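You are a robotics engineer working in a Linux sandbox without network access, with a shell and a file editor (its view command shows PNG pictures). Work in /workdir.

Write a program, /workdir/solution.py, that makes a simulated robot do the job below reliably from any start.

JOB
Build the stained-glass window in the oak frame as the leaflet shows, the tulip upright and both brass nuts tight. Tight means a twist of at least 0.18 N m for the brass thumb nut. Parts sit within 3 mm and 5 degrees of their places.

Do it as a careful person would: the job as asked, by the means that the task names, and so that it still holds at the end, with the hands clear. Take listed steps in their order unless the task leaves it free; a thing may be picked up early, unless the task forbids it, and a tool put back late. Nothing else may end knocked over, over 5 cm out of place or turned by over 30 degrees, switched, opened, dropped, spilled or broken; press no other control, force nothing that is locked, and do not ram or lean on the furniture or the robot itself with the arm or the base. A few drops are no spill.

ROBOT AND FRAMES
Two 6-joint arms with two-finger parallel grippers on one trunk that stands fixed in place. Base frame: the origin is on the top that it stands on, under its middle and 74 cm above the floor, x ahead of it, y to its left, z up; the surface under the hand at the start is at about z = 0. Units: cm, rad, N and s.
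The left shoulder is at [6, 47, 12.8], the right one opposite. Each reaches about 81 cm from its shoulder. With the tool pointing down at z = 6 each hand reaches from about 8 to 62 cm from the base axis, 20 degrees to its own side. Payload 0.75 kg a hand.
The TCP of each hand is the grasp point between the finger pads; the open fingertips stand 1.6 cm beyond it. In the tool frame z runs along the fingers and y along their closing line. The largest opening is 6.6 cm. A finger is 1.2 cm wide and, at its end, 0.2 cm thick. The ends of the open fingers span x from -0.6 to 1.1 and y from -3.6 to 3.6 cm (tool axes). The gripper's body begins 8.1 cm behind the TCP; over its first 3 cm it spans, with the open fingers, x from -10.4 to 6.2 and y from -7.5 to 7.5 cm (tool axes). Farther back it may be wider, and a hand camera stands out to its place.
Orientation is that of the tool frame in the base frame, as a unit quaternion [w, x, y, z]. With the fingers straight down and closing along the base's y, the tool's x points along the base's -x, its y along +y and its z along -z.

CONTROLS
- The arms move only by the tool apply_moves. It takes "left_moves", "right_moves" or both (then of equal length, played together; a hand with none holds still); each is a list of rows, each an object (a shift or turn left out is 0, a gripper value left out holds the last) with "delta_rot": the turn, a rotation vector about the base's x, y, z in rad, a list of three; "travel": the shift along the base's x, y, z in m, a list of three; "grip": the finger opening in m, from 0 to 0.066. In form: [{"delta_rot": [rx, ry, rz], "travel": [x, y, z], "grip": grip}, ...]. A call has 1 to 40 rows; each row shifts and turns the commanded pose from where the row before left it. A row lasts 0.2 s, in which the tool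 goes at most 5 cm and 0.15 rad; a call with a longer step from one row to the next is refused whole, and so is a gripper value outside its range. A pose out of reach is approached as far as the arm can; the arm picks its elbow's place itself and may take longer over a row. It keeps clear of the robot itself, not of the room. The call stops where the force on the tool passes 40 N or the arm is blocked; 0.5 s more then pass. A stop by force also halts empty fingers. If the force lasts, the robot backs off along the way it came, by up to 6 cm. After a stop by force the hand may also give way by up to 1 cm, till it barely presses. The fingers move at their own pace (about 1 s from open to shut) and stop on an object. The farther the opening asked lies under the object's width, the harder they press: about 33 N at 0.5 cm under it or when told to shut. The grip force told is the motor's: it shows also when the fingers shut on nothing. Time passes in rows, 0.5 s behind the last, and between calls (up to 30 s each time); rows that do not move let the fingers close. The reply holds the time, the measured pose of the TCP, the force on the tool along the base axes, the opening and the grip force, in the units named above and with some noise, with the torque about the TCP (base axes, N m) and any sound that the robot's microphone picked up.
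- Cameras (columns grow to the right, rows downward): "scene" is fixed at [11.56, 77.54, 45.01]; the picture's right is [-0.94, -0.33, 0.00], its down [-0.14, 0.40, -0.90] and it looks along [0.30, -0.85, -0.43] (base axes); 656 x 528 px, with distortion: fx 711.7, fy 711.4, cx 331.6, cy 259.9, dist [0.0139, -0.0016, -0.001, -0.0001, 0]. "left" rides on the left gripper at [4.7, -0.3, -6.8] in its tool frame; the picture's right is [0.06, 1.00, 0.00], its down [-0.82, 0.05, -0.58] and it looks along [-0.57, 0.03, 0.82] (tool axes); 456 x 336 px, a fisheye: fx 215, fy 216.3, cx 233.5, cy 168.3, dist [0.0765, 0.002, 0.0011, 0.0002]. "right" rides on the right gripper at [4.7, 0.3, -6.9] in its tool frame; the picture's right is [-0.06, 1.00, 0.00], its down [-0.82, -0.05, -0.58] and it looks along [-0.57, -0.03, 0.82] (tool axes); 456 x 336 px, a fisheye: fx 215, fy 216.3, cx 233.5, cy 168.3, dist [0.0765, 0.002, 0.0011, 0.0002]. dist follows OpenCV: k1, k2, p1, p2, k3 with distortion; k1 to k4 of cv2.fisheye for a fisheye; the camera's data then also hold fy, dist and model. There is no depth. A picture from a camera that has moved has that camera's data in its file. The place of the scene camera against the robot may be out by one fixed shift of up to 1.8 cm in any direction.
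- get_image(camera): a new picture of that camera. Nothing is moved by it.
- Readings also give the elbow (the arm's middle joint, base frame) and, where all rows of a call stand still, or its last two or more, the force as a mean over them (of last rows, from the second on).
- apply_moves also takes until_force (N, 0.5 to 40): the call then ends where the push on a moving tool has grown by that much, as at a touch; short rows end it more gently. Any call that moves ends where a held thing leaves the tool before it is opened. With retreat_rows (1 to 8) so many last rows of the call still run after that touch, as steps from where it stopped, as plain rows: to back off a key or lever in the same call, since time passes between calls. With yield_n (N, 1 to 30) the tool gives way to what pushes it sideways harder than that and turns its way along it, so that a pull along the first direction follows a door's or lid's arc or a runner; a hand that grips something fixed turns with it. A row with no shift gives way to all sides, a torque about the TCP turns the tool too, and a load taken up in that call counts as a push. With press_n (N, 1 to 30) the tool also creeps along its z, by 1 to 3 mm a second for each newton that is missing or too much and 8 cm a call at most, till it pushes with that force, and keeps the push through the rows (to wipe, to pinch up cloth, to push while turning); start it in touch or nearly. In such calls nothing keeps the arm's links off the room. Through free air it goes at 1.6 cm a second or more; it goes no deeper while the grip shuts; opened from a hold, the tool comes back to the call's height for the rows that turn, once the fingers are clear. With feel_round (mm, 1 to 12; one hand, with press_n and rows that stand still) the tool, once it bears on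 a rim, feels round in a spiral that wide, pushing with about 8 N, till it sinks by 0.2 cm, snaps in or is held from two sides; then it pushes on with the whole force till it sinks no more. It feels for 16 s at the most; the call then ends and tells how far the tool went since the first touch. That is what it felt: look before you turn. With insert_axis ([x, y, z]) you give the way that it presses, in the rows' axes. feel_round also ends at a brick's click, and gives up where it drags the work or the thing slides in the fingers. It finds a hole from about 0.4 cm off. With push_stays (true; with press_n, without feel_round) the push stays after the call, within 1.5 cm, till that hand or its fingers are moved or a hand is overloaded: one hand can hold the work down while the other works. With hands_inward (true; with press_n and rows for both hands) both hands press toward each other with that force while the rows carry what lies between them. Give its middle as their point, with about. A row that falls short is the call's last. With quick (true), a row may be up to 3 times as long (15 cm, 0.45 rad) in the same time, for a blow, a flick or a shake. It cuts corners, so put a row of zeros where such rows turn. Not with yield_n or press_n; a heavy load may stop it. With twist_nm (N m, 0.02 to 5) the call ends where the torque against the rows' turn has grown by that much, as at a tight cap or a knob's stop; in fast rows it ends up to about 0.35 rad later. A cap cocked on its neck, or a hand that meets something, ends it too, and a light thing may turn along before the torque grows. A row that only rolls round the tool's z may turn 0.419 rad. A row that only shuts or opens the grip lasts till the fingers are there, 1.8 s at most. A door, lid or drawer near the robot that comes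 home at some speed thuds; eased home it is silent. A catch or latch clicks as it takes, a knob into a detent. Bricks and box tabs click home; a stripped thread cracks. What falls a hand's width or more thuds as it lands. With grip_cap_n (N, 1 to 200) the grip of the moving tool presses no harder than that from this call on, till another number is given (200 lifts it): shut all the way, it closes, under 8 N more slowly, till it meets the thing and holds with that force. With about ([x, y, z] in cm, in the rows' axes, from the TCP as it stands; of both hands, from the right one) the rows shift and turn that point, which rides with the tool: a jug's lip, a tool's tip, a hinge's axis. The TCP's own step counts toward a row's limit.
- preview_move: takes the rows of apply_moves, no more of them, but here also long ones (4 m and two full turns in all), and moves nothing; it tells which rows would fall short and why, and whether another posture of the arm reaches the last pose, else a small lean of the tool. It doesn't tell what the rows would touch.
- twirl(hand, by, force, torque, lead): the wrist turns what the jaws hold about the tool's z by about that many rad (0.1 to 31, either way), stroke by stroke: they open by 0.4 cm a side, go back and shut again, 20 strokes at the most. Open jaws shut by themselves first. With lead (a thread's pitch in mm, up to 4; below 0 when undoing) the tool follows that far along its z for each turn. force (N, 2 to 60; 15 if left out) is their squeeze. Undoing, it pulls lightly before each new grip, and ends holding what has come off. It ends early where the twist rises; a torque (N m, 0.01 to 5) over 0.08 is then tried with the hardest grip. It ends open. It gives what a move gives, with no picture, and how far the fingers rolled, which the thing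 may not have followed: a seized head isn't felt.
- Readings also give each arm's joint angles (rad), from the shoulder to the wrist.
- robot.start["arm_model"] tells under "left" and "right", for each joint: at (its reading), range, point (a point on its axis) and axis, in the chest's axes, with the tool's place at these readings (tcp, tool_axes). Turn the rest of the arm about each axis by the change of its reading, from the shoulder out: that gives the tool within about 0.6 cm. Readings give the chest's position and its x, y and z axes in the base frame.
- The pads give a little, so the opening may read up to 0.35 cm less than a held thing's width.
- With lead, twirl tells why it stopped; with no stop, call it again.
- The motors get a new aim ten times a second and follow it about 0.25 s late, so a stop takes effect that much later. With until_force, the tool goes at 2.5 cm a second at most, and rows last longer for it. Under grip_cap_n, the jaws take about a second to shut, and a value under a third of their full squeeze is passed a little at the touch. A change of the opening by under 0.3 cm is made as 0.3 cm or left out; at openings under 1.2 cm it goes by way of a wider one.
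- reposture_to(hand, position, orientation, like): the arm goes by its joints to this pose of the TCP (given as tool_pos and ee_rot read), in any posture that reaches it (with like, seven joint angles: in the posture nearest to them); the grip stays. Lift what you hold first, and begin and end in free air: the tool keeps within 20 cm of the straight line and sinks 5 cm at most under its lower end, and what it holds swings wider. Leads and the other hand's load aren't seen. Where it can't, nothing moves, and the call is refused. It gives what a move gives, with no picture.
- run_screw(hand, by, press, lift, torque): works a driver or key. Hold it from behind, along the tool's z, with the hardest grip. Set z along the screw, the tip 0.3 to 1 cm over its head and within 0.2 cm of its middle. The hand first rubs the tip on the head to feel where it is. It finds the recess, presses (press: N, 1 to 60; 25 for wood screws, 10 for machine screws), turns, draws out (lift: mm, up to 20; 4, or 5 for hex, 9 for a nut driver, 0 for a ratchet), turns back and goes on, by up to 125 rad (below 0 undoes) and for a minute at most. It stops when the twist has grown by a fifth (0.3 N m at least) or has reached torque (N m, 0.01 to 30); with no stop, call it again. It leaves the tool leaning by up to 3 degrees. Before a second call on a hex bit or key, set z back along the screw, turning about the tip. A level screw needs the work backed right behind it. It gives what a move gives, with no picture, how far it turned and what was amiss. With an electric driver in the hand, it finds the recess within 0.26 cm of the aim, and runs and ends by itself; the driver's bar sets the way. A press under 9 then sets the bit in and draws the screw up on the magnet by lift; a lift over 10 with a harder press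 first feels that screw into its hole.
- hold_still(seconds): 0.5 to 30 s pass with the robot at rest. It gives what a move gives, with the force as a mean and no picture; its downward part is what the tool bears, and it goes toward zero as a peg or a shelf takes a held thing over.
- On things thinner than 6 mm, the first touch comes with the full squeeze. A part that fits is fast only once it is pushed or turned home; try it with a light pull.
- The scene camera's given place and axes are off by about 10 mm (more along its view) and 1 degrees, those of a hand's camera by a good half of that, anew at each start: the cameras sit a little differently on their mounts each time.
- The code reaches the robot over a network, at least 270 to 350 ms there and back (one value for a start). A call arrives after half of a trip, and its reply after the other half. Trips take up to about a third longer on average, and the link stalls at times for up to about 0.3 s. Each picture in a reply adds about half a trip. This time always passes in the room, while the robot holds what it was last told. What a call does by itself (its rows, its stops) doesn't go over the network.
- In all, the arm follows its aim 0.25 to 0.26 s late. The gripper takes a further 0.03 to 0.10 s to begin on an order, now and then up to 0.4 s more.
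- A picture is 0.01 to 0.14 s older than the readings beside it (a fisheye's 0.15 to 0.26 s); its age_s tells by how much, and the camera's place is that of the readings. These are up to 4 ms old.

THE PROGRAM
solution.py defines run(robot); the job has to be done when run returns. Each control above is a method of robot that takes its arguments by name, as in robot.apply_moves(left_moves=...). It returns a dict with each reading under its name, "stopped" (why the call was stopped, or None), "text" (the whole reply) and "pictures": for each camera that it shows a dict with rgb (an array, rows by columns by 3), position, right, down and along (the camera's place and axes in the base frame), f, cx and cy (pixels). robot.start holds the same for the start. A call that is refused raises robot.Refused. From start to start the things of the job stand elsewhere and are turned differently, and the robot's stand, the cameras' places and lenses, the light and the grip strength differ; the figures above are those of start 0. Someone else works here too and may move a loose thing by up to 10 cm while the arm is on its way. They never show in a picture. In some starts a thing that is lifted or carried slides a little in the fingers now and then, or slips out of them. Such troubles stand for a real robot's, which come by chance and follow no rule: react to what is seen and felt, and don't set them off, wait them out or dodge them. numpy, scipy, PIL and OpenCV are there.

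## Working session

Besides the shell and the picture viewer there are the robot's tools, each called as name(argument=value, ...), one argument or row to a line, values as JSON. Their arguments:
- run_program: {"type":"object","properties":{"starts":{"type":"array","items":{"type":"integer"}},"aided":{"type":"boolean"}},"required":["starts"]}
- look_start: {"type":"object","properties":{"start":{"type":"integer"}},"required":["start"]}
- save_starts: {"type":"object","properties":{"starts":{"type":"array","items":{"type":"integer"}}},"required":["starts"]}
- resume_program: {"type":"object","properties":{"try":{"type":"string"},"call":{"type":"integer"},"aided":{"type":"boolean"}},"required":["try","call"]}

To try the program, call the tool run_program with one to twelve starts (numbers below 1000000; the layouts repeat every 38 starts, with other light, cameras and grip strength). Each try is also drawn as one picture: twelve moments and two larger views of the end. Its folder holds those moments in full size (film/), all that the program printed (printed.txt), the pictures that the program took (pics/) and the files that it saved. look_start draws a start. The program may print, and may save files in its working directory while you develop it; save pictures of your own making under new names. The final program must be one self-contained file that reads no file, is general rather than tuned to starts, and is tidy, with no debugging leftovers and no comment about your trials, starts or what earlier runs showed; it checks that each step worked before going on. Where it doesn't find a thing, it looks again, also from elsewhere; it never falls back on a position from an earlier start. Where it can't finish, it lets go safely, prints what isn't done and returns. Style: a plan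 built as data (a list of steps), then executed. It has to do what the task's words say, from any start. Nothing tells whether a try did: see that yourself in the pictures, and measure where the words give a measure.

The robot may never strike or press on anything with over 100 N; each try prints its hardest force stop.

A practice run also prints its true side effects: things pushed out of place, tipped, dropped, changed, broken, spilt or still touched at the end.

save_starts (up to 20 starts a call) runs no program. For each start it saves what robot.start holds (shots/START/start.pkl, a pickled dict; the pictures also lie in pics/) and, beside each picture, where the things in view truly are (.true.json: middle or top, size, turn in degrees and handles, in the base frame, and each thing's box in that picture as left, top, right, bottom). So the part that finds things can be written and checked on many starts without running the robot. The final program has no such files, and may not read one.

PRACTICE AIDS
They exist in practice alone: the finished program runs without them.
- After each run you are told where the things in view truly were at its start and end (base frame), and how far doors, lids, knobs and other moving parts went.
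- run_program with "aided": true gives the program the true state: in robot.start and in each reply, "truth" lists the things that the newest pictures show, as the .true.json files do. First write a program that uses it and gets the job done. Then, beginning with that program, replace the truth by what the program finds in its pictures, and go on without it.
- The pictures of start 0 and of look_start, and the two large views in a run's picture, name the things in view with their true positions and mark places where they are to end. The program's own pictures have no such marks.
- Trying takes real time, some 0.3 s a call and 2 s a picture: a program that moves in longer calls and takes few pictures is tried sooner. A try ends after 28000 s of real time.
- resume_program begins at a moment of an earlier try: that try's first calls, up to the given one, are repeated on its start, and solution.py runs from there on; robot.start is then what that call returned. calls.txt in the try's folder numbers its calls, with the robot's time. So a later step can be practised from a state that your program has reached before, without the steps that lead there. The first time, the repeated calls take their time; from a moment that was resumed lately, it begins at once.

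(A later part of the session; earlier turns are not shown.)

```bash
cd /workdir && cat src/70_work.py
```

```text
# ---------------------------------------------------------------- taking and passing things

STRIP_WIDTHS = 0.9, 1.2


def across_strip(thing, grip):
    return thing.kind in (SHORT, LONG) and grip.width in STRIP_WIDTHS


class Hands:
    """Takes things, passes them from hand to hand and lets them go."""

    def __init__(self, world, driver, eyes):
        self.world, self.driver, self.eyes = world, driver, eyes

    def in_hand(self, thing, *sigmas):
        """A covariance for a held thing from deviations in the tool's axes."""
        to_thing = adjoint(invert(thing.place) @ shift(*PAD))
        return to_thing @ spread(*sigmas) @ to_thing.T

    def sighted(self, view, thing):
        """Looks whether a thing, and the stand that it rests in, are where they were."""
        ease, stand = min(len(thing.failed_picks), 3), thing.parent
        enough = 0.35 - 0.05 * ease if thing.kind is PANE else 0.42 - 0.02 * ease
        if isinstance(stand, Arm):
            return self.eyes.measure(view, thing).quality > enough - 0.15
        if stand is None:
            to_thing = adjoint(invert(pose(thing.place[:3, :3], thing.place[:3, 3] - thing.middle())))
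            doubts = [to_thing @ spread(size, size, size / 4, size, size, 6 * size) @ to_thing.T for size in (0.1, 0.7)]
            return self.eyes.follow(view, thing, doubts, enough).quality > enough
        if self.eyes.follow(view, stand, (STAYED, NUDGED)).quality > 0.6:
            enough -= 0.15
        return self.eyes.measure(view, thing).quality > enough

    def reach(self, thing, pick):
        """Brings the open fingers round a thing, looking at it on the way."""
        arm = pick.arm
        self.driver.grip(arm, pick.opening)
        self.driver.travel(arm, arm.joints_for(thing.world() @ pick.tool @ shift(z=-STAND_OFF)))
        for back in (STAND_OFF, 2.6):
            self.driver.glide(arm, thing.world() @ pick.tool @ shift(z=-back))
            view = self.eyes.snap(arm)
            self.eyes.measure_fingers(view)
            if not self.sighted(view, thing):
                self.world.blanks += [thing.middle()] * (thing.parent is None)
                raise Trouble(f'the {thing.name} is not seen where it was')
        deeper = 0.12 * min(len(thing.failed_picks), 2) * (thing.parent is None)
        for _ in range(3):
            target = shift(z=-deeper) @ thing.world() @ pick.tool
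            if not self.driver.glide(arm, target, 0.8) or norm(target[:3, 3] - arm.world()[:3, 3]) < 0.18:
                break
        if norm(target[:3, 3] - arm.world()[:3, 3]) > 0.6:
            raise Trouble(f'the fingers do not get round the {thing.name}')

    def shut_on(self, thing, pick):
        """Shuts the fingers; their gap tells whether they hold the thing."""
        arm, grip, stand = pick.arm, pick.grip, thing.parent
        self.driver.grip(arm, 0.0)
        least, most = STRIP_WIDTHS if across_strip(thing, grip) else (grip.width, grip.width)
        if not max(least - max(0.45, least / 5), EMPTY) < arm.opening < most + 0.25:
            raise Trouble(f'the fingers missed the {thing.name}')
        off = twist_of(invert(pick.tool) @ invert(thing.world()) @ arm.world()) * (1, 0, 1, 0, 1, 0)
        arm.load, arm.grip = thing, grip
        thing.home = (stand, thing.place) if stand and stand.kind else None
        self.world.reset(thing, arm, invert(grip.tool @ twisted(off)), np.zeros((6, 6)))
        self.world.loosen(thing, self.in_hand(thing, 0.12, 0.03, 0.12, 1.0, 2.0, 1.0))
        if stand and stand.kind:
            self.world.loosen(stand, spread(0.3, 0.3, 0, 0, 0, 1.5))

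    def grasp(self, thing, pick):
        """Takes hold of a thing; if that fails, the hand opens and draws back."""
        try:
            self.reach(thing, pick)
            self.shut_on(thing, pick)
        except Trouble:
            thing.failed_picks += (thing.world() @ pick.tool,)
            thing.missing = not isinstance(thing.parent, Arm)
            self.driver.grip(pick.arm, pick.opening)
            self.back_off(pick.arm)
            raise

    def take(self, thing, pick):
        """Takes a thing and lifts it free; if it does not come, the hand lets it be."""
        arm, stand = pick.arm, thing.parent
        self.driver.park(arm.other)
        clear = thing.middle()[2] + lift_for(thing)
        self.grasp(thing, pick)
        for _ in range(3):
            self.driver.glide(arm, shift(z=clear - thing.middle()[2]) @ arm.world())
            self.check_hold(arm)
            if thing.middle()[2] > clear - 0.8:
                return
        if thing.middle()[2] < clear - 1.6:
            self.driver.relax(arm)
            self.let_go(arm, stand)
            thing.failed_picks, thing.missing = thing.failed_picks + (arm.world(),), True
            self.back_off(arm)
            raise Trouble(f'the {thing.name} does not come free')

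    def feel_strip(self, arm):
        """A strip is wider than it is thick, so the fingers' gap tells which way round it is held."""
        thing, grip, width = arm.load, arm.grip, STRIP_WIDTHS[int(arm.opening > 0.95)]
        if across_strip(thing, grip) and width != grip.width:
            middle = thing.kind.shape.middle
            quarter = shift(*middle) @ turn(X if thing.kind is SHORT else Z, np.pi / 2) @ shift(*-middle)
            seating = grip.seating if thing.kind is LONG else 0 if width < 1 else NEVER
            arm.grip = Grip(quarter @ grip.tool, width, grip.cost, seating)
            self.world.relabel(thing, invert(quarter))

    def check_hold(self, arm):
        """Looks where the held thing now sits in the fingers, and gives that view."""
        self.feel_strip(arm)
        view = self.eyes.snap(arm)
        self.see_held(view, arm.load)
        return view

    def see_held(self, view, thing):
        """Follows a held thing that may have slid in the fingers, and tells whether the view shows it well."""
        doubts = [self.in_hand(thing, move, 0, move, tilt, swing, tilt)
                  for move, tilt, swing in ((0.04, 0.2, 0.6), (0.35, 0.5, 7.0), (0.9, 0.5, 15.0))]
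        if thing.kind is PANE and thing.parent.grip.width < 1:
            return view.arm is not thing.parent and self.see_motif(view, thing, doubts)
        seen = self.eyes.follow(view, thing, doubts)
        slide = self.eyes.slide_of(view, thing) if thing.kind is LONG and seen.quality > 0.45 else 0.0
        if slide:
            before, thing.place = self.world.save(), thing.place @ shift(z=slide)
            self.world.loosen(thing, spread(0, 0, 0.25, 0, 0, 0))
            slid = self.eyes.measure(view, thing)
            if slid.quality < seen.quality - 0.01 or (slid.quality - 0.4) * slid.amount < (seen.quality - 0.4) * seen.amount + 0.5:
                self.world.restore(before)
        return seen.quality > 0.45 and seen.amount > 6

    def see_motif(self, view, pane, doubts):
        """Finds a held pane by its motif, and then fits its edges as far as the motif bears that out."""
        stayed, _ = self.eyes.face([view], pane, pane.world(), 0.4).find(pane.name, np.array([-4, 0, 4]) * DEG)
        likeness, place = self.eyes.face([view], pane, pane.world(), 4.0).find(pane.name, np.arange(-60, 61, 5) * DEG)
        if likeness > max(stayed + 0.07, LIKE):
            pane.place = invert(pane.parent.world()) @ place
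            self.world.loosen(pane, doubts[1] / 2)
        before = self.world.save()
        for count in (2, 1):
            self.eyes.follow(view, pane, doubts[:count], 0.3 if likeness > LIKE else 0.45)
            fitted, _ = self.eyes.face([view], pane, pane.world(), 0.4).find(pane.name)
            if fitted > likeness - 0.1:
                return fitted > LIKE
            self.world.restore(before)
        return False

    def require_unmoved(self, thing, place):
        """Makes sure that a held thing still sits in the fingers about as it did."""
        slid = twist_of(shift(*-PAD) @ thing.place @ invert(place) @ shift(*PAD))
        if norm(slid[:3]) > 0.7 or norm(slid[3:]) > 8 * DEG:
            raise Trouble(f'the {thing.name} has slid in the fingers')

    def inspect(self, pane):
        """Looks at a held pane with the other hand's camera, for its own sees it only edge on."""
        arm, place, views = pane.parent, pane.place, []
        points = carry(pane.world(), PANE.shape.middle + 0.6 * (PANE.shape.corners - PANE.shape.middle))
        for _ in range(2):
            self.eyes.go_to_see(arm.other, points, (16, 32), (-20, 85), lambda backs: -25 * np.abs(backs @ pane.world()[:3, 1]),
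                                self.world.shapes([pane]), views)
            views.append(self.eyes.snap(arm.other))
            if self.see_held(views[-1], pane):
                break
        self.require_unmoved(pane, place)

    def held_grip(self, arm):
        return arm.grip._replace(tool=invert(arm.load.place))

    def let_go(self, arm, parent, room=0.8):
        thing, arm.load = arm.load, None
        self.world.attach(thing, parent)
        self.driver.grip(arm, opening_for(arm.grip, room))

    def back_off(self, arm, distance=STAND_OFF):
        """Draws the hand away, the clearest way between straight back and straight up."""
        tool, obstacles = arm.world(), self.world.obstacles(arm)
        ways = [unit(share * Z - (1 - share) * tool[:3, 2] + 0.01 * X) for share in (0, 0.25, 0.5, 0.75, 1)]
        paths = [straight(arm, tool, shift(*way * distance) @ tool) for way in ways]
        marks = []
        for joints in paths:
            gaps = clearance(arm, joints[1:], obstacles, cap=1.0)
            marks.append(gaps.min() + gaps.mean() + 20 * min(joint_room(arm.side, joints).min(), 0))
        self.driver.follow(arm, paced(arm.side, within_limits(arm.side, paths[np.argmax(marks)]), 1.5, 0.09))

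    def hand_over(self, thing, pick, meeting):
        giver, taker = pick.arm.other, pick.arm
        self.driver.park(taker)
        self.driver.travel(giver, meeting)
        place = thing.place
        self.check_hold(giver)
        self.require_unmoved(thing, place)
        if thing.kind is PANE and giver.grip.width < 1:
            self.inspect(thing)
        self.grasp(thing, pick)
        giver.load = None
        self.driver.grip(giver, opening_for(giver.grip, 1.0))
        self.driver.glide(giver, giver.world() @ shift(z=-STAND_OFF))
        self.check_hold(taker)

    def put_down(self, arm, place):
        thing = arm.load
        self.driver.park(arm.other)
        self.driver.travel(arm, arm.joints_for(shift(z=STAND_OFF) @ place @ invert(thing.place)))
        self.check_hold(arm)
        for height in np.array([0.8, -0.15]) + tip_lift(place @ invert(thing.place)):
            self.driver.glide(arm, shift(z=height) @ place @ invert(thing.place), 0.7)
        self.let_go(arm, None, 1.0)
        self.world.reset(thing, None, place, spread(0.3, 0.3, 0.2, 3, 3, 3))
        self.back_off(arm)


# ---------------------------------------------------------------- fitting the parts

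LOOKS, PECKS_A_LOOK = 6, 4
FREE_PUSH, TOUCH_PUSH = 7.0, 7.5
AIMS = 0.03 * (np.indices((27, 27)).reshape(2, -1).T - 13)
PITCH, NUT_START, NUT_FLATS = 0.1, 0.6, 2.33
RUN_DOWN_TWIST, TIGHT_TWIST = 0.22, 0.33


class Fitting:
    """Brings a held part into its place in the frame."""

    def __init__(self, world, driver, eyes, planner, hands, frame):
        self.world, self.driver, self.eyes, self.planner, self.hands = world, driver, eyes, planner, hands
        self.frame, self.turns = frame, 0.0

    def seat(self, step):
        height, place = step.place[2, 3], self.frame.world() @ step.place
        if step.action == 'stand':
            return Seat(place, BASE_TOP - height, 0)
        if step.part == SHORT.name:
            return Seat(place, POST_TOP + 0.6 - height, 7)
        if step.action == 'slide':
            return Seat(place, POST_TOP - height, 11 if height == BASE_TOP else 4)
        return Seat(place, STUD_TOP - height, 0)

    def built(self):
        return [thing for thing in self.world.things if thing.built]

    def see_frame(self, views):
        """Fits the frame and what stands in it to these views."""
        fits = []
        for view in views:
            fits.append(self.eyes.follow(view, self.frame, (STAYED, NUDGED)))
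            for thing in self.built():
                if thing.kind in (LONG, RAIL):
                    self.eyes.measure(view, thing)
        fits = [seen for seen in fits if seen.amount > 25]
        if fits and max(seen.quality for seen in fits) < 0.35:
            self.frame.missing = True
            raise Trouble('the frame is not seen where it was')

    def watch(self, part):
        """Looks at the held part and the frame with both cameras; gives the other's view and whether it shows the part."""
        own, other = self.hands.check_hold(part.parent), self.eyes.snap(part.parent.other)
        self.see_frame([own, other])
        return other, self.hands.see_held(other, part)

    def goal(self, step, part, height, aside=(0, 0)):
        """The tool's pose that holds the part so high over its place."""
        return self.frame.world() @ shift(*aside, height) @ step.place @ invert(part.place)

    def miss(self, step, part, joints=None):
        """Where the part's two lower ends are against their places, in the frame's axes; now or at those readings."""
        ends = np.array([(x, 0, 0) for x in part.kind.shape.bounds[:, 0] * (part.kind is not NUT)])
        place = part.world() if joints is None else part.parent.tool_at(joints) @ part.place
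        return carry(invert(self.frame.world() @ step.place) @ place, ends) - ends

    def height(self, step, part):
        return self.miss(step, part)[:, 2].mean()

    def bring_over(self, step, part):
        """Takes the part over its place, and gives the height at which it is to be let go."""
        arm, seat = part.parent, self.seat(step)
        cost, place, release = self.planner.placings(part, seat, arm, [self.hands.held_grip(arm)])[0]
        if not np.isfinite(cost):
            raise Trouble(f'the {part.name} cannot be seated as it is held')
        self.world.relabel(part, invert(invert(seat.place) @ place))
        self.driver.park(arm.other)
        self.driver.travel(arm, arm.joints_for(self.goal(step, part, seat.entry + HOVER)))
        return release

    def observe(self, step, part, release, earlier):
        """Takes the other camera to where it sees the part enter, otherwise than in the earlier views."""
        arm, seat = part.parent, self.seat(step)
        ends = part.kind.shape.bounds[:, 0] * (0.9 if part.kind is not NUT else 0)
        spots = [(x, 0, 0.3) for x in ends] + [(0, 0, 5.5)] * (part.kind is PANE)
        points = carry(shift(z=seat.entry) @ seat.place, np.array(spots))
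        own = unit(arm.camera.world()[:3, 3] - points.mean(0))
        keep_off = [shape for height in (seat.entry, (seat.entry + release) / 2, release)
                    for shape in arm.shapes(arm.joints_for(self.goal(step, part, height)))]
        across = seat.place[:3, 1] * (step.action != 'stand' and not earlier)
        self.driver.grip(arm.other, WIDEST)
        self.eyes.go_to_see(
            arm.other, points, (14, 38), (10, 65), lambda backs: 8 * (backs @ own) ** 2 - 8 * (backs @ across) ** 2,
            self.world.shapes([part]), earlier, keep_off)

    def hover(self, step, part, height, aim):
        for _ in range(4):
            self.driver.settle(part.parent, self.goal(step, part, height, aim), -Z)
            if np.abs(self.miss(step, part)[:, :2] - aim).max() < 0.07 or part.parent.push > FREE_PUSH + TOUCH_PUSH:
                break

    def press(self, step, part, level, aim):
        """Lowers the part slowly toward a level, and gives the height that it reaches."""
        arm = part.parent
        way = straight(arm, arm.world(), self.goal(step, part, level, aim))
        self.driver.follow(arm, paced(arm.side, way, 0.5, 0.03), touching=True)
        return self.height(step, part)

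    def feel_stud(self, step, nut, top):
        """Touches the stud's top with the nut's rim, and gives the height at which that happens."""
        aside = 0.75 * (invert(self.frame.world()) @ nut.parent.world())[:2, 1]
        self.hover(step, nut, top + 0.5, aside)
        touch = self.press(step, nut, top - 0.55, aside)
        self.driver.glide(nut.parent, self.goal(step, nut, top + 0.8, aside), 0.8)
        return np.clip(touch, top - 0.3, top + 0.3)

    def next_aim(self, step, part, touches):
        """Where the mouth most likely is, given the readings at which the part did not go in, each with its weight."""
        odds = np.exp(-0.5 * (norm(AIMS) / 0.15) ** 2)
        for joints, weight in touches:
            odds *= 1 - weight * np.exp(-0.5 * (norm(AIMS - self.miss(step, part, joints)[:, :2].mean(0)) / 0.07) ** 2)
        return AIMS[(np.exp(-0.5 * (norm(AIMS - AIMS[:, None]) / 0.06) ** 2) @ odds).argmax()]

    def goes_in(self, step, part, mouth, aim, touch):
        """Lowers the part into the mouth. Tells whether it sank without a touch, and is then seen to be inside."""
        levels = mouth - np.array([0.55] if part.kind is NUT else [0.65, 1.2]) - 0.3 * (part.kind is SHORT)
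        if not all(self.press(step, part, level, aim) < level + 0.24 and part.parent.push < touch for level in levels):
            return False
        self.watch(part)
        *aside, height = self.miss(step, part).mean(0)
        return height < levels[-1] + 0.6 and np.abs(aside).max() < 0.55

    def enter(self, step, part, release):
        """Pecks with the part at its guides' mouth until it goes in, and looks anew after every few pecks."""
        arm, held, views, touches = part.parent, part.place, [], []
        for look in range(LOOKS):
            mouth = self.seat(step).entry
            self.observe(step, part, release, views)
            view, seen = self.watch(part)
            views.append(view)
            self.hands.require_unmoved(part, held)
            if not seen and look < LOOKS / 2:
                continue
            self.driver.settle(arm, self.goal(step, part, mouth + 0.6), -Z)
            touch = min(arm.push, FREE_PUSH) + TOUCH_PUSH
            self.watch(part)
            if part.kind is NUT:
                mouth = self.feel_stud(step, part, mouth)
            for _ in range(PECKS_A_LOOK):
                aim = self.next_aim(step, part, touches)
                self.hover(step, part, mouth + 0.35, aim)
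                over = arm.joints
                if arm.push > touch:
                    mouth += 0.4
                elif self.goes_in(step, part, mouth, aim, touch):
                    return aim
                else:
                    touches += [(over, 0.7), (arm.joints, 0.35)]
                self.driver.glide(arm, self.goal(step, part, mouth + 0.8, aim), 0.8)
        raise Trouble(f'the {part.name} does not go in')

    def lower(self, step, part, height, aim):
        """Lowers the part in its guides a little at a time; if the hand is held up near the end, that will do."""
        top, seat = self.height(step, part), self.seat(step)
        for level in np.linspace(top, height, int((top - height) / 2.0) + 2)[1:] if top > height else ():
            self.driver.glide(part.parent, self.goal(step, part, level, aim), 0.8)
            if self.height(step, part) > max(seat.drop, 1.2, level + 0.45):
                raise Trouble(f'the {part.name} jams')
            if self.height(step, part) > level + 0.45:
                return self.driver.relax(part.parent)

    def insert(self, step, part):
        """Brings the part into its guides, lowers it as far as the hand can, lets it go and looks where it is."""
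        arm, release = part.parent, self.bring_over(step, part)
        try:
            aim = self.enter(step, part, release)
            if part.kind is not NUT:
                self.lower(step, part, max(release, 0.35), aim)
        except Trouble:
            if arm.load:
                self.driver.glide(arm, shift(z=self.seat(step).entry + HOVER - self.height(step, part)) @ arm.world())
                raise
        top, self.turns = self.height(step, part), 0.0
        if arm.load:
            self.hands.let_go(arm, self.frame)
        self.world.loosen(self.frame, spread(0.05, 0.05, 0, 0, 0, 0.2))
        self.hands.back_off(arm)
        self.locate(step, part, [NUT_START] if part.kind is NUT else np.arange(0, top + 0.1, 0.6))

    def locate(self, step, part, heights):
        """Looks at which of these heights over its place the part has come to rest; it is expected at the first."""
        doubt = spread(0.03, 0.03, 0.03, 0.05, 0.05, 1.5) if part.kind is LONG else spread(
            0.08, 0.08, 0.2, 6 if part.kind is SHORT else 1, 1, 1)
        self.world.reset(part, self.frame, shift(z=heights[0]) @ step.place, doubt)
        points = carry(part.world(), part.kind.shape.middle + 0.7 * (part.kind.shape.corners[::3] - part.kind.shape.middle))
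        across, views, fresh = self.frame.world()[:3, 1], [], [self.eyes.snap(arm) for arm in self.world.arms]
        for attempt in range(4):
            self.see_frame(fresh)
            views += fresh
            trials = [self.eyes.try_out(part, self.frame, shift(z=height) @ step.place, doubt, views) for height in heights]
            marks = np.array([quality for quality, _ in trials]) - 0.1 * (np.arange(len(trials)) > 0)
            if marks.argmax() == 0 and marks[0] > 0.5 - 0.08 * attempt or marks.max() > 0.4 and attempt > 1:
                self.world.restore(trials[marks.argmax()][1])
                if marks.argmax() > 0:
                    raise Trouble(f'the {part.name} has stuck above its place')
                return
            view = attempt < 3 and self.eyes.view_of(points, (15, 34), (5, 55), lambda backs: -12 * (backs @ across) ** 2,
                                                     self.world.shapes([part]), views[2:])
            fresh = [view] if view else []
        self.world.lose(part)
        raise Trouble(f'the {part.name} is not seen in its place')

    def stroke(self, step, pick, height, angle, twist):
        """Shuts the fingers on the nut and turns it clockwise. Gives how far, and whether it came to that twist."""
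        arm = pick.arm

        def swing(first, last, level, **options):
            seat = self.frame.world() @ shift(z=level) @ step.place
            tools = np.array([seat @ turn(Z, -heading) @ pick.tool for heading in np.linspace(first, last, 20)])
            return self.driver.follow(arm, paced(arm.side, arm.joints_for(tools), 1.5, 0.13), **options)

        def heading():
            offset = invert(self.frame.world() @ step.place) @ arm.world() @ invert(pick.tool)
            return (np.pi / 2 - np.arctan2(offset[1, 0], offset[0, 0])) % (2 * np.pi) - np.pi / 2

        swing(heading(), 0.0, height)
        self.driver.grip(arm, 0.0)
        gripped = abs(arm.opening - NUT_FLATS) < 0.35
        if gripped:
            swing(0.0, angle, max(height - PITCH * angle / (2 * np.pi), 0), touching=True, twist_nm=twist)
        turned, stop = heading(), self.driver.stop or ''
        self.driver.grip(arm, pick.opening)
        if not gripped:
            raise Trouble('the fingers missed the nut')
        return turned, 'torque' in stop

    def screw(self, step, nut):
        """Runs a nut down its stud, counting the turns, and tightens it until it stops stroke after stroke."""
        pick, angle = self.planner.stroke(nut, self.seat(step))
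        arm, stops = pick.arm, []
        self.driver.park(arm.other)
        try:
            self.hands.reach(nut, pick)
            while sum(stops[-5:]) < (3 if self.turns > 0.8 * NUT_START / PITCH else 5):
                if self.turns > NUT_START / PITCH + 3 or len(stops) > 100:
                    self.turns = 0.7 * NUT_START / PITCH
                    raise Trouble('the nut does not get tight')
                turned, stopped = self.stroke(step, pick, max(NUT_START - PITCH * self.turns, 0), angle,
                                              TIGHT_TWIST if any(stops[-1:]) else RUN_DOWN_TWIST)
                stops.append(stopped)
                self.turns += turned / (2 * np.pi)
                nut.place = shift(z=max(NUT_START - PITCH * self.turns, 0)) @ step.place
                if len(stops) % 3 == 2:
                    self.see_frame([self.eyes.snap(arm)])
        finally:
            self.hands.back_off(arm)
        self.locate(step, nut, [0.0, NUT_START + 0.1])
```

```bash
cd /workdir && cat dev/ov.py; grep "  pic" runs/025_start623/log.txt | awk '$2>=353 && $2<=415' | tr '\n' ';'; python3 dev/ov.py 025_start623 4 1 359 363 365 371 376 379 385 390 393 397 399 406
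```

```text
"""ov.py run ncol scale call[:x,y,w,h] ... -> tmp/s.png (negative scale: no overlay)"""
import sys,pickle,cv2,numpy as np,glob
run,n,s=sys.argv[1],int(sys.argv[2]),float(sys.argv[3]);ims=[];plain=s<0;s=abs(s)
cols=[(255,0,255),(255,255,0),(0,0,255),(0,255,255),(255,0,0),(0,255,0)]
for a in sys.argv[4:]:
    c,*crop=a.split(':');png,pts,txt=pickle.load(open(f'/workdir/runs/{run}/ov/{c}.pkl','rb'))
    im=cv2.resize(cv2.imdecode(png,1)[:,:,::-1],None,fx=s,fy=s,interpolation=cv2.INTER_CUBIC)
    for k,P in enumerate([] if plain else pts):
        for u in P: cv2.circle(im,tuple(np.round(((u+.5)*s-.5)*8).astype(int).tolist()),5 if s<2 else 7,cols[k%6],-1,cv2.LINE_AA,3)
    if crop:
        x,y,w,h=map(int,crop[0].split(','));x=int(np.clip(x-w/2,0,456-w));y=int(np.clip(y-h/2,0,336-h));im=im[int(y*s):int(y*s)+int(h*s),int(x*s):int(x*s)+int(w*s)].copy()
    cv2.putText(im,txt,(3,14),0,.45,(0,0,0),3);cv2.putText(im,txt,(3,14),0,.45,(255,255,255),1);ims.append(im)
while len(ims)%n: ims.append(ims[0]*0)
cv2.imwrite('/workdir/tmp/s.png',np.vstack([np.hstack(ims[i:i+n]) for i in range(0,len(ims),n)]))
  pic 357 r  sh0.61 sh0.65;  pic 359 r  sh0.76;  pic 363 r  sh0.54 sh0.58 sh0.58;  pic 365 r  sh0.61 sh0.66 sh0.41;  pic 369 l  sh0.44;  pic 371 l  sh0.38;  pic 376 l  sh0.73;  pic 379 l  sh0.57 sh0.62 sh0.61;  pic 383 r  sh0.61;  pic 385 r  sh0.66;  pic 390 r  sh0.50 sh0.75;  pic 393 r  sh0.74;  pic 397 l  sh0.49;  pic 399 l  sh0.67;  pic 406 r  sh0.78;  pic 409 l  sh0.63;  pic 411 l  sh0.57;
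```

```bash
cd /workdir && python3 dev/ov.py 025_start623 4 1 359 363 365 371 376 379 385 390 393 397 399 406
```

```text
(no output)
```

View /workdir/tmp/s.png

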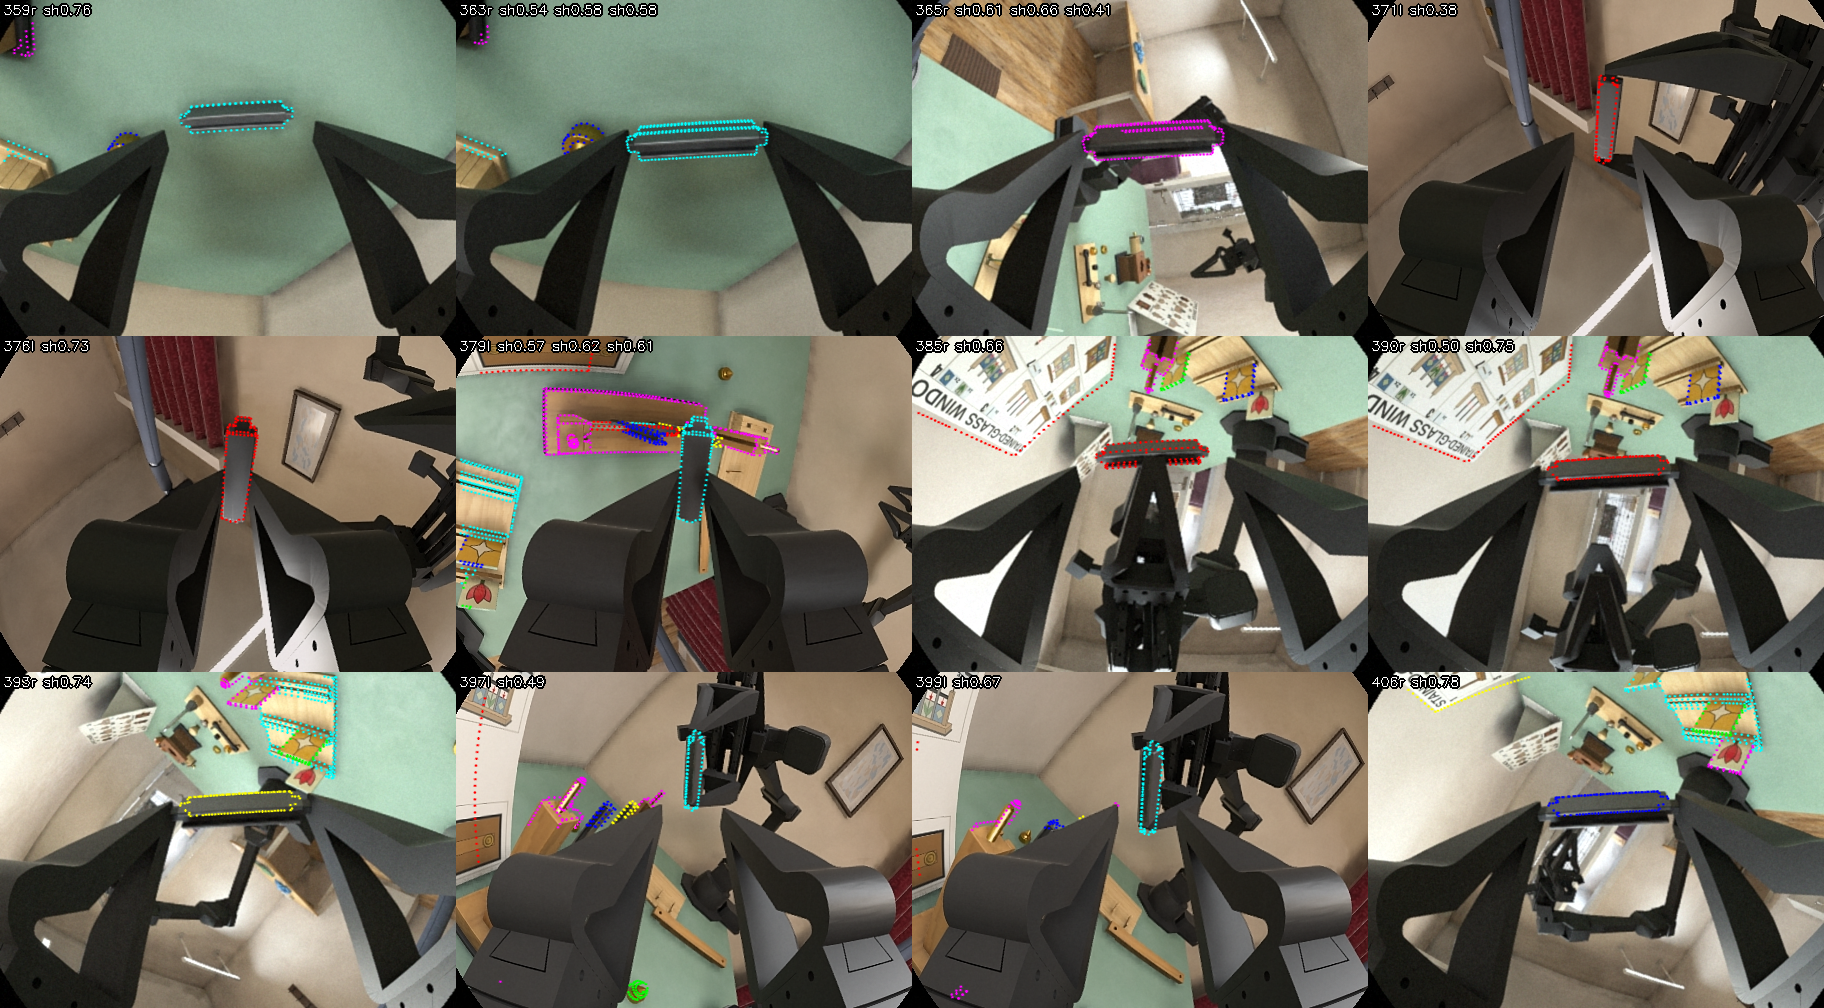

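```bash
cd /workdir && cat src/57_survey.py src/35_kinds.py
```

```text
# ---------------------------------------------------------------- finding everything

SURVEY_SPOTS = {'left': ((30, 22), (45, 12), (32, -3), (18, 5), (30, 32)),
                'right': ((30, -8), (48, -15), (45, -42), (25, -45), (12, -22), (28, -25))}
PANE_COLOURS = {'blue pane': (0.07, 0.05), 'amber pane': (0.36, -0.46),
                'leaf pane': (0.13, -0.22), 'tulip pane': (0.41, -0.11)}


class Survey:
    """Looks over the whole table and enters the things in the world."""

    def __init__(self, world, driver, eyes):
        self.world, self.driver, self.eyes = world, driver, eyes
        self.frame, self.rack, self.board, self.leaflet = (world.add(kind) for kind in (FRAME, RACK, BOARD, LEAFLET))
        self.stands = [self.frame, self.board, self.rack]
        self.panes = [world.add(PANE, self.rack, shift(x, y, BOARD_TOP), spread(0.08, 0.03, 0.01, 0.4, 0.05, 0.3))
                      for x, y in RACK_PLACES]
        for x, y in HOLDER_PLACES:
            world.add(LONG, self.board, shift(x, y, BOARD_TOP), spread(0.04, 0.04, 0.01, 0.5, 0.5, 1.5))
        self.loose = [[world.add(kind) for _ in range(count)] for kind, count in ((RAIL, 1), (NUT, 2), (SHORT, 3))]

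    def sweep(self, scatter):
        """Views from above of the whole table."""
        views = []
        for arm in self.world.arms:
            self.driver.park(arm.other)
            self.driver.grip(arm, WIDEST)
            for number, spot in enumerate(SURVEY_SPOTS[arm.side]):
                point = np.r_[spot + RANDOM.normal(0, scatter, 2), 0.0]
                if self.eyes.go_to_see(arm, [point], (32, 44), (62, 89), lambda backs: 25 * norm(backs[:, :2]), []):
                    views.append(self.eyes.snap(arm))
                    if number < 3:
                        self.eyes.measure_fingers(views[-1])
        return views

    def run(self, start):
        views = [self.eyes.snap(arm, start['pictures'][arm.side]) for arm in self.world.arms]
        for attempt in range(3):
            views = views[-6:] + self.sweep(4.0 * attempt)
            if self.enter(views):
                return
        raise Trouble('the frame, the rack or the strip board was not found')

    def enter(self, views):
        for stand in self.stands:
            if not stand.found and self.eyes.find([stand], views):
                for view in self.eyes.best_views(views, stand, 9)[3:]:
                    self.eyes.measure(view, stand)
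        if not (all(stand.found for stand in self.stands) and self.name_panes(views)):
            return False
        clear = [view for view in views if view.table is not GLARING]
        self.find_walls(clear)
        self.find_leaflet(clear)
        for things in self.loose:
            self.eyes.find(things, views)
        return True

    def search(self, thing):
        """Looks for a thing that is not where it was thought to be: about there, and then all over the table."""
        last, views = thing.middle() * (1, 1, 0), []
        facing = thing.world()[:3, 1] * (thing.kind is PANE and thing.parent is not None)
        for radius, count in ((13, 2), (20, 2)) if thing.found or thing.missing else ():
            for _ in range(count):
                point = last + RANDOM.normal(0, radius / 3 * (radius > 13), 3) * (1, 1, 0) + Z
                view = self.eyes.view_of([point], (26, 38), (50, 89),
                                         lambda backs: 10 * norm(backs[:, :2]) - 25 * np.abs(backs @ facing),
                                         self.world.shapes([thing] + self.stands[1:]), views)
                views += [view] if view else []
            if views and self.recognise(thing, views, last, radius):
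                return
        for scatter in (0.0, 5.0):
            if self.recognise(thing, self.sweep(scatter), last, np.inf):
                return
        raise Trouble(f'the {thing.name} is nowhere to be seen')

    def find_again(self, thing, views, centre, radius):
        """Finds a thing within a circle, with the heading nearest to its last; else leaves it as it was."""
        if thing.kind is PANE:
            return self.eyes.find_pane(thing, views, *((centre, radius) if radius < 30 else (np.array([30, -8]), 48)))
        before, last = self.world.save(), thing.world()
        if not self.eyes.find([thing], views, lambda spots: norm(spots[..., :2] - centre[:2]) < radius, True):
            self.world.restore(before)
            return False
        if thing.kind in (FRAME, RACK) and thing.place[:3, 0] @ last[:3, 0] < 0:
            self.world.relabel(thing, BOTH_WAYS[1])
        return True

    def recognise(self, thing, views, centre, radius):
        """Checks the stands in these views, and then looks for the thing: where it was, and then about."""
        for stand in self.stands:
            if max(self.eyes.shown(view, stand) for view in views) > 40:
                quality, state = self.eyes.try_out(stand, None, stand.place, spread(0.5, 0.5, 0.01, 0.03, 0.03, 2), views)
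                if quality > 0.5 or not self.find_again(stand, views, stand.middle(), 16) and quality > 0.35:
                    self.world.restore(state)
        if thing in self.stands:
            return not thing.missing
        if thing.parent and not thing.parent.missing:
            place = thing.place
            if thing.kind is PANE:
                likeness, seen = self.eyes.face(views, thing, thing.world(), 3.0).find(thing.name, np.arange(-180, 180, 5) * DEG)
                place = invert(thing.parent.world()) @ seen if likeness > LIKE else place
            quality, state = self.eyes.try_out(thing, thing.parent, place, spread(0.2, 0.1, 0.1, 1.5, 2.5, 1.5), views)
            if quality > 0.35:
                self.world.restore(state)
                return True
        elif thing.found and thing.kind is not PANE:
            spot, along = thing.middle()[:2], thing.world()[:2, thing.kind.shape.half.argmax()]
            place = shift(*spot, *support_height(self.world.shapes(), spot[None])) @ turn(Z, np.arctan2(along[1], along[0]))
            quality, state = self.eyes.suppose(thing, place, views, thing.kind.rests)
            if quality > 0.55:
                self.world.restore(state)
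                return True
        return self.find_again(thing, views, centre, radius)

    def name_panes(self, views):
        names = [step.part for step in PLAN if step.part in PANE_COLOURS]
        faces = [self.eyes.face_colours(pane, views) for pane in self.panes]
        if min(len(colours) for colours, _ in faces) < 60:
            return False
        misses = [[norm(colours.mean(0) - PANE_COLOURS[name]) ** 2 for name in names] for colours, _ in faces]
        for pane, index, face in zip(self.panes, linear_sum_assignment(misses)[1], faces):
            pane.name = names[index]
            set_upright(self.world, pane, *face)
        return True

    def find_leaflet(self, views):
        """The leaflet stands on the side of the paper's patch that faces the robot."""
        ground = Ground(list(map(self.eyes.aim, views)), self.world.shapes(), 0.0, PAPER, 0.5)
        _, labels, sizes, _ = cv2.connectedComponentsWithStats(np.uint8(ground.suits > 0.6))
        if len(sizes) < 2 or sizes[1:, -1].max() < 300 or not any(view.arm.side == 'left' for view in views):
            self.world.room += UNSEEN_LEAFLET
            return
        paper = ground.points[labels == 1 + sizes[1:, -1].argmax()]
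        feet = []
        for heading in np.arange(-135, -45, 1.0) * DEG:
            local = carry(turn(Z, -heading), paper)
            feet.append((local[local[:, 1] < local[:, 1].min() + 1.5], heading))
        foot, heading = max(feet, key=lambda entry: len(entry[0]))
        place = turn(Z, heading) @ shift((foot[:, 0].min() + foot[:, 0].max()) / 2, foot[:, 1].min() + 9.6)
        self.world.reset(self.leaflet, None, place, spread(0.5, 0.5, 0.01, 0.03, 0.03, 1.0))

    def find_walls(self, views):
        """The walls stand just beyond where the table is seen to end."""
        ground = Ground(list(map(self.eyes.aim, views)), self.world.shapes(), 0.0, TABLE, 0.5)
        table, (x, y, _) = ground.suits > 0.6, ground.points.transpose(2, 0, 1)
        rows, columns = table.sum(1) > 30, (table & (y < 0)).sum(0) > 30
        seen = rows.any() and columns.any() and any(view.arm.side == 'right' for view in views)
        walls = (y[rows].min() - 3.5, x[:, columns].max() - 0.5) if seen else ()
        self.world.room = room_shapes(*walls, neighbour=self.rack.middle()[1] + 20)


def set_upright(world, pane, colours, heights):
    """Turns a pane's own axes over if its tulip or its leaves show that it stands on its head."""
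    marks = {'tulip pane': colours[:, 0], 'leaf pane': colours[:, 1]}.get(pane.name)
    if marks is not None and len(marks) > 20 and np.corrcoef(marks, heights)[0, 1] < -0.1:
        world.relabel(pane, half_turns(PANE_HEIGHT / 2)[1])


# ---------------------------------------------------------------- the things of the job

# A thing rests in one of a few ways. Each gives its pose against the middle of its footprint, the
# footprint's length, width and height, how far the pose may be off that, and how rare it is.
Rest = namedtuple('Rest', 'place footprint doubt rarity', defaults=(0.0,))
# A grip is the tool's pose against the thing, the width between the fingers, how poor the hold is,
# and how hard it is to seat the thing with it.
Grip = namedtuple('Grip', 'tool width cost seating')
# The twins of a kind are the turns that leave its shape as it is.
Kind = namedtuple('Kind', 'name shape material rests twins grips', defaults=((), ()))
TIPPED, FALLEN, NEVER = 0.02, 0.06, np.inf
PAD = np.array([0.35, 0.0, 0.9])
FLAT, LOOSE = spread(0.9, 0.9, 0.01, 0.03, 0.03, 3.5), spread(0.6, 0.4, 0.4, 4, 2.5, 2.5)
PROPPED = spread(0.6, 0.6, 0.6, 6, 6, 4)
STAYED, NUDGED = spread(0.01, 0.01, 0, 0, 0, 0.03), spread(0.8, 0.8, 0, 0, 0, 3)
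BOTH_WAYS = np.eye(4), turn(Z, np.pi)
LYING = turn(Y, np.pi / 2) @ turn(Z, np.pi / 2)


def grips(closing, along, width, spots, leans, depth=np.inf, seating=0.0):
    """Grips on spots of (x, y, z, cost) that close along one axis and come along another, leaned about the first.

    The fingertips go no farther along the second axis than `depth`.
    """
    result = []
    for (*spot, cost), lean, y in itertools.product(spots, leans, (closing, -closing)):
        z = carry(turn(closing, lean * DEG), along)
        axes = np.stack([np.cross(y, z), y, z], 1)
        tool = pose(axes, spot - axes @ PAD)
        too_deep = (carry(tool, fingertips(0.0)) @ along).max() - depth
        result.append(Grip(shift(*-along * max(too_deep, 0)) @ tool, width, cost, seating))
    return result


def fingertips(*openings):
    """The corners of the fingertips, first those of one finger and then the other's."""
    return np.array([(x, side * opening / 2, FINGERTIP) for side in (-1, 1) for opening in openings for x in (-0.3, 0.97)])


def half_turns(middle):
    return [shift(z=middle) @ turn(axis, np.pi) @ shift(z=-middle) for axis in (0 * X, X, Y, Z)]


FRAME = Kind(
    'oak frame', Shape(frame_solids()), OAK, [Rest(np.eye(4), (26.0, 8.6, BASE_TOP), FLAT)], [np.eye(4)],
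    [grip for closing in (X, Y) for x in (-POST_U, POST_U)
     for grip in grips(closing, -Z, 2.3, [(x, 0, 5.2, 0)], (-75, -60, -45, 45, 60, 75), seating=NEVER)])
RACK = Kind('pane rack', Shape(rack_solids()), PLY, [Rest(np.eye(4), (16.0, 22.0, BOARD_TOP), FLAT)])
BOARD = Kind('strip board', Shape(board_solids()), PLY, [Rest(way, (16.0, 25.0, BOARD_TOP), FLAT) for way in BOTH_WAYS])
STANDS = FRAME, RACK, BOARD
LEAFLET = Kind('leaflet', Shape(leaflet_solids(), 0.4), PAPER, [])
RAIL = Kind(
    'top rail', Shape(rail_solids()), OAK,
    [Rest(place, (23.6, 2.4, 1.6), LOOSE, rarity) for place, rarity in [
        (shift(z=RAIL_LIP + 0.1), 0.0), *[(way @ shift(y=0.2, z=0.9) @ turn(X, 22 * DEG), TIPPED) for way in BOTH_WAYS],
        (shift(z=RAIL_HEIGHT) @ turn(X, np.pi), FALLEN),
        *[(way @ shift(y=0.45, z=1.2) @ turn(X, np.pi / 2), FALLEN) for way in BOTH_WAYS]]],
    BOTH_WAYS,
    grips(Y, -Z, 2.4, [(0, 0, 0.8, 0)], range(-40, 41, 10))
    + grips(Y, -Z, 2.4, [(3, 0, 0.8, 1)], range(-30, 41, 10))
    + grips(Y, -Z, 2.4, [(6, 0, 0.8, 3)], range(-30, 61, 10))
    + grips(Y, Z, 2.4, [(0, 0, 0.3, 1), (4, 0, 0.3, 2)], range(-30, 31, 15), seating=NEVER)
    + grips(Z, -Y, 1.9, [(0, 0.6, 0.45, 1), (4, 0.6, 0.45, 2)], range(-30, 31, 15), seating=NEVER))
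NUT = Kind(
    'brass nut', Shape(nut_solids()), BRASS,
    [Rest(np.eye(4), (2.3, 2.3, 1.2), spread(0.4, 0.4, 0.2, 3, 3, 0.1))]
    + [Rest(turn(Z, angle * DEG) @ shift(-0.8, 0, height) @ turn(Y, tilt * DEG), (2.3, 2.3, 1.2),
            spread(0.5, 0.5, 0.2, 0.1, 5, 20), FALLEN) for tilt, height in ((119, 1.68), (90, 1.2)) for angle in range(0, 360, 45)],
    [turn(Z, angle * DEG) for angle in range(0, 360, 15)],
    [grip for lean in range(0, 91, 10) for grip in grips(Y, -Z, 2.56, [(-0.3 * np.sin(lean * DEG), 0, 0.85, 0)], [lean], -0.25)])
SHORT = Kind(
    'short strip', Shape(short_solids()), LEAD,
    [Rest(place, (5.6, 1.1, 0.8), spread(0.4, 0.3, 0.2, 3, 7, 5), rarity)
     for place, rarity in ((shift(z=0.6), 0.0), (shift(z=0.45) @ turn(X, np.pi / 2), 0.03))],
    half_turns(0.0),
    grips(Y, -Z, 0.9, [(0, 0, 0.4, 0), (1.2, 0, 0.4, 1)], range(-50, 51, 10), 0.38)
    + grips(Z, -Y, 1.2, [(0, 0.2, 0, 1), (1.6, 0.2, 0, 0)], range(-45, 46, 15), 0.25, seating=NEVER)
    + grips(X, -Z, 6.0, [(0, 0, 0.1, 3)], range(0, 46, 15), 0.38, seating=NEVER)
    + grips(X, -Y, 6.0, [(0, 0.1, 0, 3)], range(0, 31, 15), 0.25, seating=NEVER))
LONG = Kind(
    'long strip', Shape(long_solids()), LEAD,
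    [Rest(shift(z=0.45) @ LYING @ shift(z=-LONG_LENGTH / 2), (LONG_LENGTH, 1.2, 0.8), LOOSE, FALLEN)],
    half_turns(LONG_LENGTH / 2),
    [grip for height, seating in ((9.2, 0), (12, 2), (15, 16))
     for grip in grips(X, -Z, 1.2, [(0, 0, height, (height - 9.2) / 3)], range(50, 91, 10), seating=seating)]
    + grips(X, -Z, 1.2, [(0, 0, 17.3, 3)], range(0, 91, 15), seating=26)
    + grips(Y, -Z, 0.9, [(0, 0, 17.3, 3)], range(0, 91, 15), seating=26))
ENDLESS = Shape([solid._replace(corners=solid.corners * (1, 1, 1.6) - 0.3 * LONG_LENGTH * Z) for solid in long_solids()])
PANE = Kind(
    'pane', Shape(pane_solids()), STAINED,
    [Rest(shift(z=0.2) @ LYING @ shift(z=-PANE_HEIGHT / 2), (PANE_HEIGHT, PANE_WIDTH, 0.4), LOOSE, FALLEN)],
    BOTH_WAYS,
    grips(Y, -Z, 0.4, [(0, 0, 6.8, 0), (1.3, 0, 6.8, 0.5)], range(-50, 51, 10))
    + grips(Y, -Z, 0.4, [(2.0, 0, 3.8, 0), (2.0, 0, 2.2, 0.5), (2.0, 0, 5.5, 0.5)], range(45, 106, 15), seating=NEVER)
    + grips(X, -Z, 6.0, [(0, 0, 6.2, 2), (0, 0, 4.5, 2)], range(30, 91, 15), seating=NEVER)
    + grips(X, -Z, 6.0, [(0, 0, 3.0, 2)], range(90, 136, 15), seating=NEVER))
# For each pane: the colours of its ground and of its motif, and the motif's right half as sheared
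# blobs of (x, z, half width, half height, bluntness, shear).
MOTIFS = {
    'blue pane': ((-0.23, 0.35), (0.11, -0.11), [(0, 3.8, 1.95, 2.2, 1, 0)]),
    'amber pane': ((0.39, -0.73), (0.19, 0.04), [(0, 3.8, 2.1, 2.5, 0.65, 0)]),
    'leaf pane': ((0.13, -0.01), (-0.27, -0.44), [(1.12, 3.4, 0.75, 2.6, 2, 0.36), (0, 3.8, 0.3, 9, 2, 0)]),
    'tulip pane': ((0.14, -0.01), (0.89, 0.22), [(0, 4.3, 1.0, 2.1, 2, 0), (1.1, 4.3, 0.85, 1.9, 2, 0.3)])}
```

```bash
cd /workdir && grep -vE "^  pic|^   try|^CK|held-err|  see |^    at|  aim" runs/025_start624/log.txt | sed -n '/STEP 6/,/STEP 8/p' | cut -c1-170 | awk '!/  hold/ || NR<60' | head -120
```

```text
STEP 6 short strip
  reach 392 short strip [14.04 -9.29  0.7 ] right w 0.9 open 2.2 cost 7.5 askew [-12.  -0.  -0.] misses 0
  shut 400 0.78 lean 17 [ 0.07  0.    0.05  0.   -0.12 -0.  ]
TROUBLE 402 the short strip has slipped out of the fingers
 SEARCH 402 short strip [13.83 -9.26  3.58]
    TRUTH 405 short lead strip [14.4 -9.7  0.6] 100.0 0
 found 407 [14.25 -9.51  0.65] [ 0.   -0.03  1.  ]
  reach 407 short strip [14.25 -9.51  0.65] right w 0.9 open 2.9 cost 6.45 askew [-12.  -0.   0.] misses 0
  shut 415 0.78 lean 23 [-0.05  0.    0.06  0.    0.35  0.  ]
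  hold 417 0.78 [-0.13 -0.02 -0.08 -0.19  0.16  0.14]
TROUBLE 419 the short strip has slipped out of the fingers
 SEARCH 419 short strip [14.42 -9.53  4.92]
    TRUTH 423 short lead strip [13.4 -9.9  0.5] 89.0 90
 found 425 [13.24 -9.69  0.53] [-0.06  1.   -0.03]
  reach 425 short strip [ 13.36 -31.76   0.45] right w 1.2 open 3.2 cost 14.79 askew [0. 0. 0.] misses 0
  shut 433 0.78 lean 4 [-0.03  0.07  0.   -0.    0.   -0.02]
  hold 435 0.78 [ 0.17 -0.    0.08 -0.07 -4.2   0.31]
 over 436 release 1.0 lean 4 frame-err [-0.03  0.69]
  hold 438 0.78 [   4.03    0.01    0.36    6.95    0.32 -178.82]
  hold 441 0.78 [   4.02    0.      0.28    6.14    0.41 -178.93]
  hold 458 0.78 [   3.63    0.02   -0.61  -17.31    0.8  -178.  ]
    TRUTH 466 long lead strip [41.9 -6.9 10. ] 0.0 1
    TRUTH 466 short lead strip [38.6 -6.7 12.7] -177.0 30
 located 477 [ 0.03  0.09  0.49 -1.64  0.23 -0.62]
STEP 7 short strip
  reach 477 short strip [13.21 -9.71  0.53] right w 1.2 open 3.2 cost 18.9 askew [-11.9    0.49 -13.5 ] misses 0
  shut 487 1.12 lean 44 [-0.07  0.03 -0.   -0.    0.    0.1 ]
TROUBLE 489 the short strip has slipped out of the fingers
 SEARCH 489 short strip [12.76 -9.77  3.52]
    TRUTH 492 short lead strip [13.  -9.9  0.5] 107.0 90
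 found 494 [12.91 -9.69  0.53] [-0.07  1.   -0.01]
  reach 494 short strip [12.91 -9.69  0.53] right w 1.2 open 3.2 cost 16.2 askew [0. 0. 0.] misses 0
  shut 502 1.09 lean 46 [-0.03 -0.08 -0.    0.    0.   -0.19]
  hold 504 1.09 [-0.06  0.01  0.05  0.61  0.12 -0.12]
 HANDOVER 504
  hold 507 1.09 [-0.08  0.01  0.08  0.72  0.09 -0.2 ]
  reach 507 short strip [38.05  5.86 26.59] left w 1.2 open 3.2 cost 15.2 askew [0. 0. 0.] misses 0
  shut 516 1.09 lean 38 [ 0.06 -0.04  0.    0.    0.    0.14]
  hold 519 1.09 [-0.18  0.01  0.05 -0.04  2.31  0.03]
 HANDOVER 519
  hold 522 1.09 [-0.27  0.    0.04 -0.04  1.22 -0.49]
  reach 522 short strip [28.42 -0.85 37.37] right w 0.9 open 2.9 cost 9.2 askew [0. 0. 0.] misses 0
  shut 530 0.78 lean 122 [0.13 0.   0.17 0.   0.06 0.  ]
  hold 533 0.78 [ 0.13  0.   -0.09  0.18 -0.52 -0.1 ]
 over 535 release 1.5 lean 20 frame-err [-0.01  0.67]
  hold 538 0.78 [ 0.16  0.   -0.14  0.26 -0.56  0.02]
  hold 541 0.78 [ 0.18  0.   -0.16  0.47 -0.45  0.35]
  hold 562 0.78 [ 0.22  0.01 -0.18  0.79 -0.58  0.39]
  hold 565 0.78 [ 0.19  0.01 -0.18  0.71 -0.84  0.58]
  hold 587 0.78 [ 0.2   0.01 -0.19  0.75 -1.09  0.58]
  hold 590 0.78 [ 0.18  0.01 -0.2   0.86 -0.57  0.56]
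  hold 613 0.78 [ 0.19  0.01 -0.26  0.84 -0.17  0.54]
  hold 616 0.78 [ 0.21  0.02 -0.3   1.06 -0.18  0.61]
  hold 638 0.78 [ 0.2   0.02 -0.33  1.08 -0.15  0.94]
  hold 641 0.78 [ 0.33  0.02 -0.26  1.16 -7.05  0.86]
  hold 662 0.78 [ 0.31  0.02 -0.27  1.41 -6.03  0.76]
  hold 665 0.78 [ 0.3   0.02 -0.34  1.27 -6.72  0.72]
TROUBLE 684 the short strip does not go in
 over 686 release 3.5 lean 27 frame-err [-0.18  0.61]
TROUBLE 820 the short strip does not go in
 over 822 release 2.5 lean 25 frame-err [-0.18  0.6 ]
    TRUTH 908 short lead strip [38.6 -6.5 12.7] -175.0 31
TROUBLE 948 the short strip does not go in
 over 950 release 2.5 lean 24 frame-err [-0.13  0.57]
TROUBLE 1078 the short strip does not go in
 over 1080 release 1.5 lean 22 frame-err [-0.14  0.57]
    TRUTH 1094 short lead strip [38.9 -5.1  4. ] -171.0 180
    TRUTH 1101 short lead strip [44.9 -6.8 11.3] 2.0 180
 located 1102 [-0.05  0.    0.05  0.52  0.4   0.43]
STEP 8 amber pane
```

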